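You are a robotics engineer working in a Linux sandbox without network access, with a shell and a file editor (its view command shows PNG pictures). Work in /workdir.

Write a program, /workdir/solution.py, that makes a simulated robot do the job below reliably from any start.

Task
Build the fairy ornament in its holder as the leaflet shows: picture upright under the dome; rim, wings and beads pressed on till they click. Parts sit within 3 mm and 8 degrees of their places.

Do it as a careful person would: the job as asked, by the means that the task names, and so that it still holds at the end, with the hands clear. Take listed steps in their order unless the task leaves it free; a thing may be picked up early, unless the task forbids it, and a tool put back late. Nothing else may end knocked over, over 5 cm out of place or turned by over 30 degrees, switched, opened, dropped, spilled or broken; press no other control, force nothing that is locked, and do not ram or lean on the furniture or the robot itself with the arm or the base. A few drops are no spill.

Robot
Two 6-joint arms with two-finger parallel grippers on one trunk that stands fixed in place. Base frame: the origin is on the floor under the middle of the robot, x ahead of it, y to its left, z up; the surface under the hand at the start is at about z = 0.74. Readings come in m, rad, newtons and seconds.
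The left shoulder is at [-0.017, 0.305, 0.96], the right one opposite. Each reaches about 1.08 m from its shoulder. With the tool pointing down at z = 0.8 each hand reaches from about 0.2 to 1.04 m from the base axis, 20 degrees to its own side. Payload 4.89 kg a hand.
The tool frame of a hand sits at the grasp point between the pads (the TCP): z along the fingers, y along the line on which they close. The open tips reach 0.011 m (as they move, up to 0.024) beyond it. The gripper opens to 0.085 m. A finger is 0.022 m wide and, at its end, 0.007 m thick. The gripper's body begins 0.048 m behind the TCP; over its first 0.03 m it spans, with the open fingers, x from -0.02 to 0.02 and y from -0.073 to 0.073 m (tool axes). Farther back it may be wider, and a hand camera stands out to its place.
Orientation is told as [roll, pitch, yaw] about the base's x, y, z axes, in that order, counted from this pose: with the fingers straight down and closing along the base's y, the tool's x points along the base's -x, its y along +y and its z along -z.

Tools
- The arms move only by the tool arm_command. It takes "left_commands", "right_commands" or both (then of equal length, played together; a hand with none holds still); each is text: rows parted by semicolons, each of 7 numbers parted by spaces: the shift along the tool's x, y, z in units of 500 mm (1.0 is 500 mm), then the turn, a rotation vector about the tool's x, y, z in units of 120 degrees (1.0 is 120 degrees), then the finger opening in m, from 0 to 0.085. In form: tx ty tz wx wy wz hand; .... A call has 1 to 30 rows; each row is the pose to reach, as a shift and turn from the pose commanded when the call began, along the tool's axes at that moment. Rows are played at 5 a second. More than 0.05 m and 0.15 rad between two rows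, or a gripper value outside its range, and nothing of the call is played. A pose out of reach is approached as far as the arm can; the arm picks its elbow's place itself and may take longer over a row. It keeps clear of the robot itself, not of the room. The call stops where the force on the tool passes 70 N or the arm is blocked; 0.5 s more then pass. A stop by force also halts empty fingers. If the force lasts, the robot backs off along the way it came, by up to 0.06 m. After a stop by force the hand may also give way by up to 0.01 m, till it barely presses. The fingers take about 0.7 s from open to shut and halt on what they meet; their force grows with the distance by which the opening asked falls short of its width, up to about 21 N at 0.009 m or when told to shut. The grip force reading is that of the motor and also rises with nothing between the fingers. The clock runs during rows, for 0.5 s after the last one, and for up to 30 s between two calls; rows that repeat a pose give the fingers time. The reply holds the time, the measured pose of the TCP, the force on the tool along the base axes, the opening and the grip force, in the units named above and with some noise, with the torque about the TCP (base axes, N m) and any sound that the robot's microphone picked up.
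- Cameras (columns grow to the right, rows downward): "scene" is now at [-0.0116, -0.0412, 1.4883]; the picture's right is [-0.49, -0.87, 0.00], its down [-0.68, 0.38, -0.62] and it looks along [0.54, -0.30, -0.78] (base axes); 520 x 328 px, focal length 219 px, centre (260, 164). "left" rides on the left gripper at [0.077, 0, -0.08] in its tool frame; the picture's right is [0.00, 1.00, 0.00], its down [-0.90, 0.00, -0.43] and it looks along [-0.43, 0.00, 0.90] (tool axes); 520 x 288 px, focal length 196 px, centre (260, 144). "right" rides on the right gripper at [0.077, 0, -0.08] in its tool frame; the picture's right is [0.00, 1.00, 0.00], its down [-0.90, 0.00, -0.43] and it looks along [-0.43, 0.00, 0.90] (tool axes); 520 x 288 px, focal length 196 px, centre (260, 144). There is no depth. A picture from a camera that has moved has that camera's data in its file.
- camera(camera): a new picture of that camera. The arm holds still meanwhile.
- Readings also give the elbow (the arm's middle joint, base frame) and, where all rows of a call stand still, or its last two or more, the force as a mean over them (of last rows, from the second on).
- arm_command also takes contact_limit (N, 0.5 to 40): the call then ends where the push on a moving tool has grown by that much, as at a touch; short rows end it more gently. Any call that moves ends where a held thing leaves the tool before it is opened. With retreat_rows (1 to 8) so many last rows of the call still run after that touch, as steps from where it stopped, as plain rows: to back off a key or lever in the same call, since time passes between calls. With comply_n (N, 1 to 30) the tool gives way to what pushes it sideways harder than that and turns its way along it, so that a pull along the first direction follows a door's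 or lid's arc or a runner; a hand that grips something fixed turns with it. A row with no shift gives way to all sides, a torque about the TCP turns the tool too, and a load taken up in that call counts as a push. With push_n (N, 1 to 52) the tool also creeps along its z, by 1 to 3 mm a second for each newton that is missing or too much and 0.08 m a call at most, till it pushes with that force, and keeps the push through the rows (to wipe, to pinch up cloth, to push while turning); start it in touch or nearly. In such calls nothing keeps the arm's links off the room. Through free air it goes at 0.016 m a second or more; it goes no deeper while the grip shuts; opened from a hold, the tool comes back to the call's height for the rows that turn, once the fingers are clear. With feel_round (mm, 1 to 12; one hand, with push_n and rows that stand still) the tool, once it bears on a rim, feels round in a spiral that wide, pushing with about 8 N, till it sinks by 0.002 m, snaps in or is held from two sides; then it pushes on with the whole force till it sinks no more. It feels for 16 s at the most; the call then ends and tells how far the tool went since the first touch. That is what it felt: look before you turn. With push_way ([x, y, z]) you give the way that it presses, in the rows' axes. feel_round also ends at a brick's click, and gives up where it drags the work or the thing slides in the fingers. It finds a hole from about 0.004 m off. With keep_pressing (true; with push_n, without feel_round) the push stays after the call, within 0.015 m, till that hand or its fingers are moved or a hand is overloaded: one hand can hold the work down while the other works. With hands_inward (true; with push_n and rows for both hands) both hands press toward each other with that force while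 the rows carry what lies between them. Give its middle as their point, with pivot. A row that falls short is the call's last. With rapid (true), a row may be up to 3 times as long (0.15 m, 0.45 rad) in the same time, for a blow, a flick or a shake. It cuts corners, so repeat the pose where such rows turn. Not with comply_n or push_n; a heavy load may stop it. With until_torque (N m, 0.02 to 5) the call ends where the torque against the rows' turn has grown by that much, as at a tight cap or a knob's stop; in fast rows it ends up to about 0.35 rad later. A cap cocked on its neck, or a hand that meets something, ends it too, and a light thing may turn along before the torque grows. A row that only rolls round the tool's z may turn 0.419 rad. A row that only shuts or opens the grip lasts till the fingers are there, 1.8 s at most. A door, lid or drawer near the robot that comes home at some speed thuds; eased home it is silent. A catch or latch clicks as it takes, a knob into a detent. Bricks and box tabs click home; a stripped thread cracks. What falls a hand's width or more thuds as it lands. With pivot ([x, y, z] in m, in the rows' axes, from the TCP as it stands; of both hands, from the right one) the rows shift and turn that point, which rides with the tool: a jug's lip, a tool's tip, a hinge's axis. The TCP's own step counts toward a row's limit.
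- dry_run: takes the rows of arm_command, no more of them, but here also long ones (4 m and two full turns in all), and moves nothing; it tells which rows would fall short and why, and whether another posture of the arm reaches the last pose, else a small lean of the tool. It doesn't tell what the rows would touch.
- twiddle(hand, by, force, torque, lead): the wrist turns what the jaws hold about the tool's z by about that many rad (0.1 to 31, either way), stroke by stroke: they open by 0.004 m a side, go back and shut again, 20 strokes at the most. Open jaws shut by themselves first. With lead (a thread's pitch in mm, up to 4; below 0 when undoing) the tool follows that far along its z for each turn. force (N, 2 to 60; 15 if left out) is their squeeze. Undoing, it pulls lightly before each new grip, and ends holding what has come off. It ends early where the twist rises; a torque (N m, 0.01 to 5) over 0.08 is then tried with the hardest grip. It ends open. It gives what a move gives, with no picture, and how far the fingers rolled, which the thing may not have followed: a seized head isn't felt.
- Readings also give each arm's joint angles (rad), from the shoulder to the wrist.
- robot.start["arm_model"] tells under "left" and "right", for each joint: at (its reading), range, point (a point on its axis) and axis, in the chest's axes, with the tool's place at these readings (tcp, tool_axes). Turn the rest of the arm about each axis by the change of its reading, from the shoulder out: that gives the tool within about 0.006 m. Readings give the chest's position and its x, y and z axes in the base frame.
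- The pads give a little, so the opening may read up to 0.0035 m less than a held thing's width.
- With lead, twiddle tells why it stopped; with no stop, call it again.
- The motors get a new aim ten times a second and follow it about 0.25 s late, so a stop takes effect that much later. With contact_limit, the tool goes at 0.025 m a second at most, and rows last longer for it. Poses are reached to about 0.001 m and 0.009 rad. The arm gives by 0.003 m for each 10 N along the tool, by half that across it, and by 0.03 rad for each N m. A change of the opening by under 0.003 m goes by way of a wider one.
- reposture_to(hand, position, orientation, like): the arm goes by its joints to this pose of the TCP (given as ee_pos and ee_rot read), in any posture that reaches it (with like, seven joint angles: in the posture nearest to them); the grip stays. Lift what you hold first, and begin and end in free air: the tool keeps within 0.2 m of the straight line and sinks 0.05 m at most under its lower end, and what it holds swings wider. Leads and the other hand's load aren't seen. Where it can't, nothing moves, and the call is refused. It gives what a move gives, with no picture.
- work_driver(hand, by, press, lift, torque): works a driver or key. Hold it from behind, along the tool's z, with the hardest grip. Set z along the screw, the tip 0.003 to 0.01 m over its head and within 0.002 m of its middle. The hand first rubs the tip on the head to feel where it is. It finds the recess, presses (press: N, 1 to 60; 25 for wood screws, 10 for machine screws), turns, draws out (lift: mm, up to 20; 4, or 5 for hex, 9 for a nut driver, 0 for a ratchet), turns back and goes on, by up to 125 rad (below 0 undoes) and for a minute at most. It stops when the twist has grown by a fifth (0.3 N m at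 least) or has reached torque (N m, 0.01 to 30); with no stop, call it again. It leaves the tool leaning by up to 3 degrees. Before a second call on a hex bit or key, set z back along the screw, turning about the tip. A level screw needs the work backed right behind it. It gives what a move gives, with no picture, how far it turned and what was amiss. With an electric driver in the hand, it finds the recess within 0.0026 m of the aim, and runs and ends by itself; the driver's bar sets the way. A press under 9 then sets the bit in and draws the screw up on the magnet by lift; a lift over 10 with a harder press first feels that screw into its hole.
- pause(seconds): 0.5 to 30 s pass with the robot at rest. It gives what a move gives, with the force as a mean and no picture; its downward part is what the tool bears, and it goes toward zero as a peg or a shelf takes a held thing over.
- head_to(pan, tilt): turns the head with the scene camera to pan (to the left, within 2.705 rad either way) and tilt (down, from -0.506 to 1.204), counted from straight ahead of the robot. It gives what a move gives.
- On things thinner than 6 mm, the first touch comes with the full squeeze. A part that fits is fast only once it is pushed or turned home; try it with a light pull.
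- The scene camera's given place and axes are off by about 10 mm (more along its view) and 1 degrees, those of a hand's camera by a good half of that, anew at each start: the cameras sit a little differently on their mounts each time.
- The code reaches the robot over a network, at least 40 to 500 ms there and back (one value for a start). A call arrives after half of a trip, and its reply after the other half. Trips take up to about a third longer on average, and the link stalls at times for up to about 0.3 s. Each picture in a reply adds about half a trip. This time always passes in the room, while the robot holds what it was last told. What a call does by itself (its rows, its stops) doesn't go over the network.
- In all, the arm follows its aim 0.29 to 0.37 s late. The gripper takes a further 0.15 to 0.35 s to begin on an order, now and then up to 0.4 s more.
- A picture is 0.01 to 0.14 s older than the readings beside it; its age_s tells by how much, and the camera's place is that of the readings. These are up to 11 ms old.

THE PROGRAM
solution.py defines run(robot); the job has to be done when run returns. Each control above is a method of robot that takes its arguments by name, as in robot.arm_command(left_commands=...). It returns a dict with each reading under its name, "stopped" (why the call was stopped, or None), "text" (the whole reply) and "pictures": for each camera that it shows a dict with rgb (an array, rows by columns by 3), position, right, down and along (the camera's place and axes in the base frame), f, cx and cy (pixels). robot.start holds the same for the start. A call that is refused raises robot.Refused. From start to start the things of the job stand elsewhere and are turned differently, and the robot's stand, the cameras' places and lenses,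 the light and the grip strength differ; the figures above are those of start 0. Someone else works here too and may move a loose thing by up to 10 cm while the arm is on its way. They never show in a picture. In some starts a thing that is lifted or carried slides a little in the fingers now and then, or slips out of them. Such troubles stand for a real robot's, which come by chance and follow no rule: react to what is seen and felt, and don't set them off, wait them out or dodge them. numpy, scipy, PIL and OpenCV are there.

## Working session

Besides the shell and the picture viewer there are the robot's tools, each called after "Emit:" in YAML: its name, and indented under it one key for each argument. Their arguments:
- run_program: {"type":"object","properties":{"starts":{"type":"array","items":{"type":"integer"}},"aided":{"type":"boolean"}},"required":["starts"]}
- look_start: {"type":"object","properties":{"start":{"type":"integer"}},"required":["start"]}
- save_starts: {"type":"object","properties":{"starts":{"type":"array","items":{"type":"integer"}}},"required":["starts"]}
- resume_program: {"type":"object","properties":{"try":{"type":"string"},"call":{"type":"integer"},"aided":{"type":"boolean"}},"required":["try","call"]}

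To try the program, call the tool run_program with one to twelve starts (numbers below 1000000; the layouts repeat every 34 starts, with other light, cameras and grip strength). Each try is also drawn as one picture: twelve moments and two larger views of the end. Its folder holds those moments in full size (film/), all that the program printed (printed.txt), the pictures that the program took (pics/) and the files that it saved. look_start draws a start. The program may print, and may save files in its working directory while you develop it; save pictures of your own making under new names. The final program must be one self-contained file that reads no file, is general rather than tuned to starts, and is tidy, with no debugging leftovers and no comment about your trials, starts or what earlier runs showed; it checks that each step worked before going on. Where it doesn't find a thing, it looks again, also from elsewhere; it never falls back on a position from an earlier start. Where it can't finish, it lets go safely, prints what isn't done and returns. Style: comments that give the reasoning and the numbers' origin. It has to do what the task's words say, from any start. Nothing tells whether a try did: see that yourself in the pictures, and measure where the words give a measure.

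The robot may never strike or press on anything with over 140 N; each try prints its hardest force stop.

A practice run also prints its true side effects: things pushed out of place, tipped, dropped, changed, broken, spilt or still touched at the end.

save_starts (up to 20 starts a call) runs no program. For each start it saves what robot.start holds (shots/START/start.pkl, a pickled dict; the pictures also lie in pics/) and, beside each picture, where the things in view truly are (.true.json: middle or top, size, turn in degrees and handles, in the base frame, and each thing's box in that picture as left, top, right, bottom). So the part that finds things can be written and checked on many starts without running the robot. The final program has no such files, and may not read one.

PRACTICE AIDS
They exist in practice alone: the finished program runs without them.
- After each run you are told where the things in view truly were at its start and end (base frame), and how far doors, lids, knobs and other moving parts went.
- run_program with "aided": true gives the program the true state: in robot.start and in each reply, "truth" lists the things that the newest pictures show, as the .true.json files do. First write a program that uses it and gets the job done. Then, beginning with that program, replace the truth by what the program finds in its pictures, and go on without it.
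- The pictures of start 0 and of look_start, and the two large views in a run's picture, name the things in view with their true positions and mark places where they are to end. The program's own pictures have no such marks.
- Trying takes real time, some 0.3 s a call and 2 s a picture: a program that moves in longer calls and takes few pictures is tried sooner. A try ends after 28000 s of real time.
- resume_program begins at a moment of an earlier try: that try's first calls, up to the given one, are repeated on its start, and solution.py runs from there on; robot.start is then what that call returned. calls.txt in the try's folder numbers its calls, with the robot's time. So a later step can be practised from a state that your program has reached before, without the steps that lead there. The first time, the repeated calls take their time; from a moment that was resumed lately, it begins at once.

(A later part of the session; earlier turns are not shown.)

Emit:
run_program:
  starts: [102,104,106,107,110,116,117,118,119,120,121,123]

```text
start 102: the program ran to its end; ended at 607 s after 278 calls; force stops 0; side effects: none; picture: runs/021_start102/film.png
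truly, at the start (base frame, m): dusted clay oval middle [0.561, -0.12, 0.761], turned -75.0 degrees; glass dome middle [0.427, -0.207, 0.761], turned -159.0 degrees; brass rim middle [0.427, -0.207, 0.747], turned 57.0 degrees; purple wing middle [0.609, -0.44, 0.746], turned 84.0 degrees; pink wing middle [0.646, -0.167, 0.746], turned -166.0 degrees; green wing middle [0.617, -0.568, 0.746], turned 174.0 degrees; yellow wing middle [0.692, -0.37, 0.746], turned -178.0 degrees; pearl bead middle [0.454, -0.293, 0.747], turned -161.0 degrees; pearl bead middle [0.547, -0.447, 0.747], turned -153.0 degrees; pearl bead middle [0.399, -0.384, 0.747], turned -72.0 degrees; signpost middle [0.634, 0.066, 0.765], turned -100.0 degrees; picket fence middle [0.56, 0.045, 0.757], turned -94.0 degrees; picket fence middle [0.5, 0.045, 0.757], turned -85.0 degrees; window wall middle [0.572, 0.145, 0.771], turned -84.0 degrees; drying rest middle [0.559, -0.083, 0.749], turned -87.0 degrees; window wall middle [0.502, 0.145, 0.771], turned -93.0 degrees
truly, at the end (base frame, m): dusted clay oval middle [0.56, -0.32, 0.764], turned -90.0 degrees; glass dome middle [0.56, -0.32, 0.773], turned -90.0 degrees; brass rim middle [0.56, -0.32, 0.768], turned 92.0 degrees; purple wing middle [0.594, -0.386, 0.767], turned -90.0 degrees; pink wing middle [0.594, -0.254, 0.767], turned -90.0 degrees; green wing middle [0.526, -0.375, 0.767], turned -90.0 degrees; yellow wing middle [0.527, -0.264, 0.767], turned -94.0 degrees; pearl bead middle [0.491, -0.32, 0.768], turned -157.0 degrees; pearl bead middle [0.607, -0.32, 0.768], turned -159.0 degrees; pearl bead middle [0.513, -0.32, 0.768], turned -77.0 degrees; ornament back middle [0.558, -0.32, 0.764], turned -90.0 degrees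; drying rest middle [0.559, -0.083, 0.749], turned -87.0 degrees; leaflet middle [0.851, -0.365, 0.873], turned -90.0 degrees; plain wall middle [0.502, 0.24, 0.771], turned -86.0 degrees; picket fence middle [0.5, 0.045, 0.757], turned -85.0 degrees; picket fence middle [0.56, 0.045, 0.757], turned -94.0 degrees
calls 278 t 606.6 cpu 85 left 0

start 104: the program ran to its end; ended at 773 s after 381 calls; force stops 0; side effects: none; picture: runs/021_start104/film.png
truly, at the start (base frame, m): dusted clay oval middle [0.811, -0.246, 0.761], turned -73.0 degrees; glass dome middle [0.908, -0.25, 0.746], turned -140.0 degrees; brass rim middle [0.599, -0.276, 0.747], turned 136.0 degrees; purple wing middle [0.908, -0.72, 0.746], turned 69.0 degrees; pink wing middle [0.887, -0.076, 0.746], turned 72.0 degrees; green wing middle [0.654, -0.393, 0.746], turned 100.0 degrees; yellow wing middle [0.946, -0.419, 0.746], turned -93.0 degrees; pearl bead middle [0.932, -0.342, 0.747], turned 81.0 degrees; pearl bead middle [0.861, -0.45, 0.747], turned 57.0 degrees; pearl bead middle [0.761, -0.471, 0.747], turned 59.0 degrees; window wall middle [0.752, 0.095, 0.771], turned -93.0 degrees; picket fence middle [0.75, -0.005, 0.757], turned -85.0 degrees; plain wall middle [0.752, 0.19, 0.771], turned -86.0 degrees; ornament back middle [0.809, -0.37, 0.764], turned -90.0 degrees; window wall middle [0.822, 0.095, 0.771], turned -84.0 degrees; picket fence middle [0.81, -0.005, 0.757], turned -94.0 degrees
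truly, at the end (base frame, m): dusted clay oval middle [0.809, -0.369, 0.764], turned -90.0 degrees; glass dome middle [0.809, -0.37, 0.773], turned -90.0 degrees; brass rim middle [0.81, -0.37, 0.768], turned 90.0 degrees; purple wing middle [0.844, -0.436, 0.767], turned -91.0 degrees; pink wing middle [0.844, -0.304, 0.767], turned -89.0 degrees; green wing middle [0.776, -0.425, 0.767], turned -88.0 degrees; yellow wing middle [0.776, -0.314, 0.767], turned -91.0 degrees; pearl bead middle [0.741, -0.37, 0.768], turned 85.0 degrees; pearl bead middle [0.763, -0.37, 0.768], turned 57.0 degrees; pearl bead middle [0.857, -0.37, 0.768], turned 52.0 degrees; ornament back middle [0.808, -0.37, 0.764], turned -90.0 degrees; drying rest middle [0.809, -0.209, 0.749], turned -85.0 degrees; leaflet middle [1.114, -0.402, 0.873], turned -90.0 degrees; picket fence middle [0.75, -0.005, 0.757], turned -85.0 degrees; picket fence middle [0.81, -0.005, 0.757], turned -94.0 degrees; signpost middle [0.884, 0.016, 0.765], turned -100.0 degrees
calls 381 t 772.5 cpu 132 left 0

start 106: the program ran to its end; ended at 576 s after 287 calls; force stops 0; side effects: none; picture: runs/021_start106/film.png
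truly, at the start (base frame, m): dusted clay oval middle [0.67, -0.204, 0.761], turned -73.0 degrees; glass dome middle [0.524, -0.434, 0.746], turned 80.0 degrees; brass rim middle [0.79, -0.129, 0.747], turned -60.0 degrees; purple wing middle [0.765, -0.519, 0.746], turned -172.0 degrees; pink wing middle [0.564, -0.157, 0.746], turned 143.0 degrees; green wing middle [0.515, -0.598, 0.746], turned -34.0 degrees; yellow wing middle [0.638, -0.662, 0.746], turned -135.0 degrees; pearl bead middle [0.771, -0.449, 0.747], turned 52.0 degrees; pearl bead middle [0.737, -0.264, 0.747], turned -45.0 degrees; pearl bead middle [0.779, -0.697, 0.747], turned 63.0 degrees; window wall middle [0.602, 0.095, 0.771], turned -93.0 degrees; picket fence middle [0.6, -0.005, 0.757], turned -85.0 degrees; window wall middle [0.672, 0.095, 0.771], turned -84.0 degrees; picket fence middle [0.66, -0.005, 0.757], turned -94.0 degrees; signpost middle [0.734, 0.016, 0.765], turned -100.0 degrees; plain wall middle [0.602, 0.19, 0.771], turned -86.0 degrees
truly, at the end (base frame, m): dusted clay oval middle [0.66, -0.37, 0.764], turned -90.0 degrees; glass dome middle [0.661, -0.37, 0.773], turned 91.0 degrees; brass rim middle [0.66, -0.37, 0.768], turned -89.0 degrees; purple wing middle [0.694, -0.436, 0.767], turned -91.0 degrees; pink wing middle [0.694, -0.304, 0.767], turned -90.0 degrees; green wing middle [0.627, -0.425, 0.767], turned -90.0 degrees; yellow wing middle [0.626, -0.315, 0.767], turned -90.0 degrees; pearl bead middle [0.613, -0.37, 0.768], turned 56.0 degrees; pearl bead middle [0.591, -0.37, 0.768], turned -42.0 degrees; pearl bead middle [0.707, -0.37, 0.768], turned 58.0 degrees; ornament back middle [0.659, -0.37, 0.764], turned -90.0 degrees; drying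 rest middle [0.667, -0.167, 0.749], turned -85.0 degrees; leaflet middle [0.957, -0.415, 0.873], turned -94.0 degrees; picket fence middle [0.6, -0.005, 0.757], turned -85.0 degrees; picket fence middle [0.66, -0.005, 0.757], turned -94.0 degrees; signpost middle [0.734, 0.016, 0.765], turned -100.0 degrees
calls 287 t 576.1 cpu 92 left 0

start 107: the program ran to its end; ended at 850 s after 370 calls; force stops 0; side effects: none; picture: runs/021_start107/film.png
truly, at the start (base frame, m): dusted clay oval middle [0.634, -0.194, 0.761], turned -59.0 degrees; brass rim middle [0.927, -0.075, 0.747], turned 32.0 degrees; purple wing middle [0.783, -0.505, 0.746], turned 155.0 degrees; pink wing middle [0.833, -0.122, 0.746], turned 9.0 degrees; green wing middle [0.646, -0.498, 0.746], turned -145.0 degrees; yellow wing middle [0.757, -0.624, 0.746], turned 99.0 degrees; pearl bead middle [0.829, -0.617, 0.747], turned 55.0 degrees; pearl bead middle [0.565, -0.27, 0.747], turned -46.0 degrees; pearl bead middle [0.586, -0.655, 0.747], turned -14.0 degrees; picket fence middle [0.65, -0.005, 0.757], turned -85.0 degrees; window wall middle [0.652, 0.095, 0.771], turned -93.0 degrees; ornament back middle [0.709, -0.37, 0.764], turned -90.0 degrees; drying rest middle [0.622, -0.159, 0.749], turned -71.0 degrees; picket fence middle [0.71, -0.005, 0.757], turned -94.0 degrees; window wall middle [0.722, 0.095, 0.771], turned -84.0 degrees; plain wall middle [0.652, 0.19, 0.771], turned -86.0 degrees
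truly, at the end (base frame, m): dusted clay oval middle [0.709, -0.37, 0.764], turned -90.0 degrees; glass dome middle [0.709, -0.371, 0.773], turned -90.0 degrees; brass rim middle [0.71, -0.37, 0.768], turned 89.0 degrees; purple wing middle [0.743, -0.437, 0.767], turned -93.0 degrees; pink wing middle [0.743, -0.304, 0.767], turned -89.0 degrees; green wing middle [0.676, -0.426, 0.767], turned -89.0 degrees; yellow wing middle [0.676, -0.315, 0.767], turned -91.0 degrees; pearl bead middle [0.757, -0.37, 0.768], turned 56.0 degrees; pearl bead middle [0.641, -0.37, 0.768], turned -44.0 degrees; pearl bead middle [0.663, -0.37, 0.768], turned -13.0 degrees; ornament back middle [0.708, -0.37, 0.764], turned -90.0 degrees; drying rest middle [0.622, -0.159, 0.749], turned -71.0 degrees; leaflet middle [0.997, -0.361, 0.873], turned -89.0 degrees; picket fence middle [0.65, -0.005, 0.757], turned -85.0 degrees; picket fence middle [0.71, -0.005, 0.757], turned -94.0 degrees; signpost middle [0.784, 0.016, 0.765], turned -100.0 degrees
#71 the dome slipped out of the fingers
calls 370 t 849.5 cpu 113 left 0

start 110: the program ran to its end; ended at 705 s after 335 calls; force stops 0; side effects: none; picture: runs/021_start110/film.png
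truly, at the start (base frame, m): dusted clay oval middle [0.609, -0.19, 0.761], turned -90.0 degrees; glass dome middle [0.577, -0.379, 0.746], turned 87.0 degrees; brass rim middle [0.523, -0.272, 0.747], turned -83.0 degrees; purple wing middle [0.846, -0.49, 0.746], turned 64.0 degrees; pink wing middle [0.768, -0.143, 0.746], turned 31.0 degrees; green wing middle [0.841, -0.305, 0.746], turned -96.0 degrees; yellow wing middle [0.855, -0.683, 0.746], turned 33.0 degrees; pearl bead middle [0.774, -0.622, 0.747], turned 30.0 degrees; pearl bead middle [0.697, -0.557, 0.747], turned 8.0 degrees; pearl bead middle [0.821, -0.622, 0.747], turned 37.0 degrees; picket fence middle [0.65, -0.005, 0.757], turned -85.0 degrees; drying rest middle [0.617, -0.154, 0.749], turned -102.0 degrees; window wall middle [0.652, 0.095, 0.771], turned -93.0 degrees; picket fence middle [0.71, -0.005, 0.757], turned -94.0 degrees; window wall middle [0.722, 0.095, 0.771], turned -84.0 degrees; signpost middle [0.784, 0.016, 0.765], turned -100.0 degrees
truly, at the end (base frame, m): dusted clay oval middle [0.709, -0.37, 0.764], turned -90.0 degrees; glass dome middle [0.709, -0.37, 0.773], turned 90.0 degrees; brass rim middle [0.71, -0.37, 0.768], turned -89.0 degrees; purple wing middle [0.745, -0.435, 0.767], turned -87.0 degrees; pink wing middle [0.744, -0.304, 0.767], turned -89.0 degrees; green wing middle [0.676, -0.425, 0.767], turned -90.0 degrees; yellow wing middle [0.676, -0.315, 0.767], turned -90.0 degrees; pearl bead middle [0.663, -0.37, 0.768], turned 25.0 degrees; pearl bead middle [0.641, -0.37, 0.768], turned -79.0 degrees; pearl bead middle [0.757, -0.37, 0.768], turned 36.0 degrees; ornament back middle [0.708, -0.37, 0.764], turned -90.0 degrees; drying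 rest middle [0.617, -0.154, 0.749], turned -102.0 degrees; leaflet middle [1.009, -0.356, 0.873], turned -91.0 degrees; picket fence middle [0.65, -0.005, 0.757], turned -85.0 degrees; picket fence middle [0.71, -0.005, 0.757], turned -94.0 degrees; signpost middle [0.784, 0.016, 0.765], turned -100.0 degrees
#266 the lower tail bead slipped out of the fingers
#310 the lower tail bead slipped out of the fingers
calls 335 t 705.3 cpu 127 left 0

start 116: the program ran to its end; ended at 727 s after 336 calls; force stops 0; side effects: none; picture: runs/021_start116/film.png
truly, at the start (base frame, m): dusted clay oval middle [0.82, -0.178, 0.761], turned -112.0 degrees; brass rim middle [0.626, -0.169, 0.747], turned -167.0 degrees; purple wing middle [0.807, -0.566, 0.746], turned 135.0 degrees; pink wing middle [0.638, -0.274, 0.746], turned 20.0 degrees; green wing middle [0.961, -0.338, 0.746], turned 108.0 degrees; yellow wing middle [0.695, -0.593, 0.746], turned 84.0 degrees; pearl bead middle [0.846, -0.474, 0.747], turned -171.0 degrees; pearl bead middle [0.791, -0.423, 0.747], turned 3.0 degrees; pearl bead middle [0.683, -0.384, 0.747], turned 66.0 degrees; picket fence middle [0.75, 0.045, 0.757], turned -85.0 degrees; window wall middle [0.752, 0.145, 0.771], turned -93.0 degrees; ornament back middle [0.809, -0.32, 0.764], turned -90.0 degrees; picket fence middle [0.81, 0.045, 0.757], turned -94.0 degrees; window wall middle [0.822, 0.145, 0.771], turned -84.0 degrees; plain wall middle [0.752, 0.24, 0.771], turned -86.0 degrees
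truly, at the end (base frame, m): dusted clay oval middle [0.809, -0.319, 0.764], turned -89.0 degrees; glass dome middle [0.809, -0.32, 0.773], turned -90.0 degrees; brass rim middle [0.81, -0.32, 0.768], turned -90.0 degrees; purple wing middle [0.844, -0.386, 0.767], turned -91.0 degrees; pink wing middle [0.842, -0.253, 0.767], turned -86.0 degrees; green wing middle [0.776, -0.375, 0.767], turned -90.0 degrees; yellow wing middle [0.776, -0.265, 0.767], turned -90.0 degrees; pearl bead middle [0.741, -0.32, 0.768], turned 131.0 degrees; pearl bead middle [0.857, -0.32, 0.768], turned 31.0 degrees; pearl bead middle [0.763, -0.32, 0.768], turned 68.0 degrees; ornament back middle [0.808, -0.32, 0.764], turned -90.0 degrees; drying rest middle [0.841, -0.148, 0.749], turned -124.0 degrees; leaflet middle [1.112, -0.3, 0.873], turned -90.0 degrees; picket fence middle [0.75, 0.045, 0.757], turned -85.0 degrees; picket fence middle [0.81, 0.045, 0.757], turned -94.0 degrees
#134 the pink wing slipped out of the fingers
#217 the green wing slipped out of the fingers
#230 the green wing slipped out of the fingers
#312 the lower tail bead slipped out of the fingers
calls 336 t 727.4 cpu 124 left 0

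start 117: the program ran to its end; ended at 1049 s after 403 calls; force stops 0; side effects: none; picture: runs/021_start117/film.png
truly, at the start (base frame, m): dusted clay oval middle [0.623, -0.132, 0.761], turned -77.0 degrees; glass dome middle [0.74, 0.002, 0.746], turned -168.0 degrees; brass rim middle [0.804, -0.329, 0.747], turned -152.0 degrees; purple wing middle [0.712, -0.452, 0.746], turned 65.0 degrees; pink wing middle [0.775, -0.044, 0.746], turned -69.0 degrees; green wing middle [0.819, -0.222, 0.746], turned 104.0 degrees; yellow wing middle [0.601, -0.602, 0.746], turned -135.0 degrees; pearl bead middle [0.776, -0.503, 0.747], turned -112.0 degrees; pearl bead middle [0.479, -0.335, 0.747], turned 26.0 degrees; pearl bead middle [0.498, -0.404, 0.747], turned 15.0 degrees; picket fence middle [0.6, 0.045, 0.757], turned -85.0 degrees; picket fence middle [0.66, 0.045, 0.757], turned -94.0 degrees; drying rest middle [0.622, -0.095, 0.749], turned -89.0 degrees; window wall middle [0.602, 0.145, 0.771], turned -93.0 degrees; signpost middle [0.734, 0.066, 0.765], turned -100.0 degrees; window wall middle [0.672, 0.145, 0.771], turned -84.0 degrees
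truly, at the end (base frame, m): dusted clay oval middle [0.661, -0.327, 0.766], turned -86.0 degrees; glass dome middle [0.662, -0.327, 0.775], turned -85.0 degrees; brass rim middle [0.661, -0.327, 0.771], turned -84.0 degrees; purple wing middle [0.702, -0.389, 0.768], turned -84.0 degrees; pink wing middle [0.687, -0.257, 0.769], turned -80.0 degrees; green wing middle [0.634, -0.386, 0.77], turned -80.0 degrees; yellow wing middle [0.622, -0.276, 0.771], turned -85.0 degrees; pearl bead middle [0.62, -0.305, 0.765], turned -152.0 degrees; pearl bead middle [0.708, -0.322, 0.769], turned 47.0 degrees; pearl bead middle [0.498, -0.404, 0.747], turned 15.0 degrees; ornament back middle [0.659, -0.327, 0.767], turned -84.0 degrees; drying rest middle [0.622, -0.095, 0.749], turned -89.0 degrees; picket fence middle [0.6, 0.045, 0.757], turned -85.0 degrees; picket fence middle [0.66, 0.045, 0.757], turned -94.0 degrees; leaflet middle [0.969, -0.32, 0.873], turned -90.0 degrees; signpost middle [0.734, 0.066, 0.765], turned -100.0 degrees
#140 the pink wing slipped out of the fingers
#206 the yellow wing slipped out of the fingers
#342 the upper tail bead doesn't sit right
#346 the hand has no room at the upper tail bead
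#350 the hand has no room at the upper tail bead
#354 the hand has no room at the upper tail bead
#358 the hand has no room at the upper tail bead
#362 the hand has no room at the upper tail bead
#366 the hand has no room at the upper tail bead
#370 the hand has no room at the upper tail bead
#374 the hand has no room at the upper tail bead
#378 the hand has no room at the upper tail bead
#382 the hand has no room at the upper tail bead
#386 the hand has no room at the upper tail bead
#390 the hand has no room at the upper tail bead
#394 the hand has no room at the upper tail bead
#398 the hand has no room at the upper tail bead
#402 the hand has no room at the upper tail bead
#402 giving up on the upper tail bead
#403 not done: upper tail bead, lower tail bead
calls 403 t 1049.3 cpu 266 left 2

start 118: the program ran to its end; ended at 678 s after 291 calls; force stops 0; side effects: none; picture: runs/021_start118/film.png
truly, at the start (base frame, m): dusted clay oval middle [0.65, -0.319, 0.761], turned -77.0 degrees; glass dome middle [0.715, -0.126, 0.746], turned 163.0 degrees; brass rim middle [0.839, -0.439, 0.747], turned 7.0 degrees; purple wing middle [0.649, -0.622, 0.746], turned 31.0 degrees; pink wing middle [0.83, -0.228, 0.746], turned -97.0 degrees; green wing middle [0.526, -0.523, 0.746], turned -31.0 degrees; yellow wing middle [0.84, -0.567, 0.746], turned -30.0 degrees; pearl bead middle [0.591, -0.271, 0.747], turned 47.0 degrees; pearl bead middle [0.563, -0.346, 0.747], turned 127.0 degrees; picket fence middle [0.65, -0.055, 0.757], turned -85.0 degrees; window wall middle [0.652, 0.045, 0.771], turned -93.0 degrees; picket fence middle [0.71, -0.055, 0.757], turned -94.0 degrees; window wall middle [0.722, 0.045, 0.771], turned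 -84.0 degrees; plain wall middle [0.652, 0.14, 0.771], turned -86.0 degrees; signpost middle [0.784, -0.034, 0.765], turned -100.0 degrees; plain wall middle [0.722, 0.14, 0.771], turned -95.0 degrees
truly, at the end (base frame, m): dusted clay oval middle [0.71, -0.421, 0.764], turned -90.0 degrees; glass dome middle [0.709, -0.419, 0.773], turned 90.0 degrees; brass rim middle [0.71, -0.42, 0.768], turned 91.0 degrees; purple wing middle [0.743, -0.486, 0.767], turned -92.0 degrees; pink wing middle [0.744, -0.354, 0.767], turned -90.0 degrees; green wing middle [0.676, -0.475, 0.767], turned -90.0 degrees; yellow wing middle [0.676, -0.365, 0.767], turned -90.0 degrees; pearl bead middle [0.757, -0.42, 0.768], turned 41.0 degrees; pearl bead middle [0.641, -0.42, 0.768], turned 124.0 degrees; pearl bead middle [0.663, -0.42, 0.768], turned 158.0 degrees; ornament back middle [0.708, -0.42, 0.764], turned -90.0 degrees; drying rest middle [0.65, -0.282, 0.749], turned -89.0 degrees; leaflet middle [0.997, -0.47, 0.873], turned -86.0 degrees; picket fence middle [0.65, -0.055, 0.757], turned -85.0 degrees; picket fence middle [0.71, -0.055, 0.757], turned -94.0 degrees; signpost middle [0.784, -0.034, 0.765], turned -100.0 degrees
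#202 the green wing isn't where it was a moment ago
calls 291 t 678.2 cpu 98 left 0

start 119: the program ran to its end; ended at 571 s after 277 calls; force stops 0; side effects: none; picture: runs/021_start119/film.png
truly, at the start (base frame, m): dusted clay oval middle [0.731, -0.211, 0.761], turned -63.0 degrees; glass dome middle [0.628, -0.435, 0.746], turned -45.0 degrees; brass rim middle [0.54, -0.32, 0.747], turned -22.0 degrees; purple wing middle [0.552, -0.501, 0.746], turned -95.0 degrees; pink wing middle [0.649, -0.334, 0.746], turned -94.0 degrees; green wing middle [0.597, -0.687, 0.746], turned 96.0 degrees; yellow wing middle [0.686, -0.565, 0.746], turned -106.0 degrees; pearl bead middle [0.832, -0.464, 0.747], turned -141.0 degrees; pearl bead middle [0.659, -0.488, 0.747], turned 76.0 degrees; pearl bead middle [0.863, -0.553, 0.747], turned -113.0 degrees; picket fence middle [0.7, -0.005, 0.757], turned -85.0 degrees; window wall middle [0.702, 0.095, 0.771], turned -93.0 degrees; ornament back middle [0.759, -0.37, 0.764], turned -90.0 degrees
truly, at the end (base frame, m): dusted clay oval middle [0.759, -0.37, 0.764], turned -90.0 degrees; glass dome middle [0.76, -0.369, 0.773], turned -91.0 degrees; brass rim middle [0.76, -0.37, 0.768], turned -90.0 degrees; purple wing middle [0.794, -0.436, 0.767], turned -91.0 degrees; pink wing middle [0.792, -0.303, 0.767], turned -85.0 degrees; green wing middle [0.727, -0.426, 0.767], turned -86.0 degrees; yellow wing middle [0.725, -0.315, 0.767], turned -86.0 degrees; pearl bead middle [0.807, -0.37, 0.768], turned -101.0 degrees; pearl bead middle [0.713, -0.37, 0.768], turned 71.0 degrees; pearl bead middle [0.691, -0.37, 0.768], turned -115.0 degrees; ornament back middle [0.758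, -0.37, 0.764], turned -90.0 degrees; drying rest middle [0.722, -0.176, 0.749], turned -75.0 degrees; leaflet middle [1.027, -0.473, 0.873], turned -85.0 degrees; picket fence middle [0.7, -0.005, 0.757], turned -85.0 degrees; picket fence middle [0.76, -0.005, 0.757], turned -94.0 degrees; signpost middle [0.834, 0.016, 0.765], turned -100.0 degrees
calls 277 t 570.6 cpu 90 left 0

start 120: the program ran to its end; ended at 608 s after 292 calls; force stops 0; side effects: none; picture: runs/021_start120/film.png
truly, at the start (base frame, m): dusted clay oval middle [0.808, -0.146, 0.761], turned -72.0 degrees; glass dome middle [0.886, -0.177, 0.746], turned -7.0 degrees; brass rim middle [0.946, -0.053, 0.747], turned -131.0 degrees; purple wing middle [0.763, -0.706, 0.746], turned 40.0 degrees; pink wing middle [0.619, -0.26, 0.746], turned 8.0 degrees; green wing middle [0.955, -0.332, 0.746], turned 95.0 degrees; yellow wing middle [0.662, -0.414, 0.746], turned 125.0 degrees; pearl bead middle [0.941, -0.473, 0.747], turned 142.0 degrees; pearl bead middle [0.648, -0.322, 0.747], turned 87.0 degrees; pearl bead middle [0.723, -0.21, 0.747], turned 34.0 degrees; picket fence middle [0.75, 0.045, 0.757], turned -85.0 degrees; window wall middle [0.752, 0.145, 0.771], turned -93.0 degrees; picket fence middle [0.81, 0.045, 0.757], turned -94.0 degrees; window wall middle [0.822, 0.145, 0.771], turned -84.0 degrees; drying rest middle [0.804, -0.109, 0.749], turned -84.0 degrees; plain wall middle [0.752, 0.24, 0.771], turned -86.0 degrees
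truly, at the end (base frame, m): dusted clay oval middle [0.809, -0.32, 0.764], turned -91.0 degrees; glass dome middle [0.81, -0.321, 0.773], turned -90.0 degrees; brass rim middle [0.81, -0.32, 0.768], turned -89.0 degrees; purple wing middle [0.843, -0.386, 0.767], turned -91.0 degrees; pink wing middle [0.845, -0.256, 0.767], turned -93.0 degrees; green wing middle [0.776, -0.375, 0.767], turned -90.0 degrees; yellow wing middle [0.776, -0.265, 0.767], turned -91.0 degrees; pearl bead middle [0.763, -0.32, 0.768], turned 138.0 degrees; pearl bead middle [0.741, -0.32, 0.768], turned 90.0 degrees; pearl bead middle [0.857, -0.32, 0.768], turned 29.0 degrees; ornament back middle [0.808, -0.32, 0.764], turned -90.0 degrees; drying rest middle [0.804, -0.109, 0.749], turned -84.0 degrees; leaflet middle [1.113, -0.309, 0.873], turned -88.0 degrees; picket fence middle [0.75, 0.045, 0.757], turned -85.0 degrees; picket fence middle [0.81, 0.045, 0.757], turned -94.0 degrees; signpost middle [0.884, 0.066, 0.765], turned -100.0 degrees
calls 292 t 607.9 cpu 85 left 0

start 121: the program ran to its end; ended at 585 s after 278 calls; force stops 0; side effects: none; picture: runs/021_start121/film.png
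truly, at the start (base frame, m): dusted clay oval middle [0.652, -0.186, 0.761], turned -96.0 degrees; glass dome middle [0.648, -0.059, 0.746], turned 117.0 degrees; brass rim middle [0.559, -0.228, 0.747], turned -85.0 degrees; purple wing middle [0.677, -0.542, 0.746], turned -140.0 degrees; pink wing middle [0.763, -0.052, 0.746], turned 109.0 degrees; green wing middle [0.602, -0.454, 0.746], turned -135.0 degrees; yellow wing middle [0.766, -0.216, 0.746], turned -111.0 degrees; pearl bead middle [0.746, -0.397, 0.747], turned -10.0 degrees; pearl bead middle [0.768, -0.584, 0.747], turned -10.0 degrees; pearl bead middle [0.453, -0.522, 0.747], turned 47.0 degrees; picket fence middle [0.6, 0.045, 0.757], turned -85.0 degrees; window wall middle [0.602, 0.145, 0.771], turned -93.0 degrees; picket fence middle [0.66, 0.045, 0.757], turned -94.0 degrees; window wall middle [0.672, 0.145, 0.771], turned -84.0 degrees; signpost middle [0.734, 0.066, 0.765], turned -100.0 degrees; plain wall middle [0.602, 0.24, 0.771], turned -86.0 degrees
truly, at the end (base frame, m): dusted clay oval middle [0.659, -0.32, 0.764], turned -90.0 degrees; glass dome middle [0.66, -0.32, 0.773], turned 90.0 degrees; brass rim middle [0.66, -0.32, 0.768], turned -90.0 degrees; purple wing middle [0.694, -0.386, 0.767], turned -91.0 degrees; pink wing middle [0.693, -0.254, 0.767], turned -87.0 degrees; green wing middle [0.626, -0.375, 0.767], turned -90.0 degrees; yellow wing middle [0.626, -0.265, 0.767], turned -89.0 degrees; pearl bead middle [0.707, -0.32, 0.768], turned 52.0 degrees; pearl bead middle [0.613, -0.32, 0.768], turned -4.0 degrees; pearl bead middle [0.591, -0.32, 0.768], turned 46.0 degrees; ornament back middle [0.658, -0.32, 0.764], turned -90.0 degrees; drying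 rest middle [0.663, -0.151, 0.749], turned -108.0 degrees; leaflet middle [0.948, -0.421, 0.873], turned -91.0 degrees; picket fence middle [0.6, 0.045, 0.757], turned -85.0 degrees; picket fence middle [0.66, 0.045, 0.757], turned -94.0 degrees; plain wall middle [0.602, 0.24, 0.771], turned -86.0 degrees
calls 278 t 584.9 cpu 85 left 0

start 123: the program ran to its end; ended at 851 s after 404 calls; force stops 0; side effects: none; picture: runs/021_start123/film.png
truly, at the start (base frame, m): dusted clay oval middle [0.763, -0.176, 0.761], turned -87.0 degrees; glass dome middle [0.984, -0.215, 0.746], turned -121.0 degrees; brass rim middle [0.708, -0.282, 0.747], turned 49.0 degrees; purple wing middle [0.986, -0.351, 0.746], turned -139.0 degrees; pink wing middle [0.876, -0.138, 0.746], turned 81.0 degrees; green wing middle [0.795, -0.408, 0.746], turned 179.0 degrees; yellow wing middle [0.641, -0.574, 0.746], turned -6.0 degrees; pearl bead middle [0.919, -0.435, 0.747], turned -95.0 degrees; pearl bead middle [0.837, -0.635, 0.747], turned 143.0 degrees; pearl bead middle [0.816, -0.59, 0.747], turned -49.0 degrees; picket fence middle [0.8, 0.045, 0.757], turned -85.0 degrees; window wall middle [0.802, 0.145, 0.771], turned -93.0 degrees; drying rest middle [0.769, -0.139, 0.749], turned -99.0 degrees; picket fence middle [0.86, 0.045, 0.757], turned -94.0 degrees
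truly, at the end (base frame, m): dusted clay oval middle [0.86, -0.32, 0.764], turned -91.0 degrees; glass dome middle [0.86, -0.32, 0.773], turned 90.0 degrees; brass rim middle [0.86, -0.32, 0.768], turned 93.0 degrees; purple wing middle [0.893, -0.386, 0.767], turned -93.0 degrees; pink wing middle [0.894, -0.254, 0.767], turned -89.0 degrees; green wing middle [0.825, -0.374, 0.767], turned -92.0 degrees; yellow wing middle [0.826, -0.265, 0.767], turned -90.0 degrees; pearl bead middle [0.813, -0.32, 0.768], turned -100.0 degrees; pearl bead middle [0.907, -0.32, 0.768], turned 166.0 degrees; pearl bead middle [0.791, -0.32, 0.768], turned -39.0 degrees; ornament back middle [0.858, -0.32, 0.764], turned -90.0 degrees; drying rest middle [0.769, -0.139, 0.749], turned -99.0 degrees; leaflet middle [1.146, -0.25, 0.873], turned -89.0 degrees; picket fence middle [0.8, 0.045, 0.757], turned -85.0 degrees; picket fence middle [0.86, 0.045, 0.757], turned -94.0 degrees; signpost middle [0.934, 0.066, 0.765], turned -100.0 degrees
#98 the dome slipped out of the fingers
calls 404 t 850.8 cpu 147 left 0
```

```bash
cd /workdir && ls && wc -l src/*.py && cat mk.sh
```

```text
base_lib.py
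c0.npy
c1.npy
cal1.py
cal2.py
calls.py
d.sh
ds.py
e.sh
ed.py
f.sh
fitshape.py
geo.py
lay.py
lg.py
lib2.py
mk.sh
mont.py
o0.txt
o1.txt
p1.py
p2.py
p3.py
p4.py
p5.py
p6.py
pics
runs
sf.py
shots
slips.py
solution.py
src
src_012
src_015
src_020
st.py
start0
t1.py
t10.py
t11.py
t12.py
t13.py
t14.py
t15.py
t16.py
t17.py
t18.py
t19.py
t2.py
t20.py
t21.py
t22.py
t23.py
t24.py
t25.py
t26.py
t27.py
t28.py
t29.py
t3.py
t30.py
t31.py
t32.py
t33.py
t34.py
t35.py
t4.py
t5.py
t6.py
t7.py
t8.py
t9.py
up.py
v
wing_p.npy
wing_y.npy
x_drop.py
x_flip.py
x_stress.py
x_truth.py
  445 src/a_base.py
  130 src/b_holder.py
  438 src/c_parts.py
   37 src/collect.py
  274 src/d_bench.py
  453 src/e_job.py
   51 src/z_dev.py
 1828 total
#!/bin/bash
cd /workdir; if [ "$1" = final ]; then cat src/[a-e]_*.py > solution.py; else cat src/[a-e]_*.py src/z_dev.py > solution.py; fi; python3 -c "import solution" && (python3 -m pyflakes solution.py 2>/dev/null | head)
```

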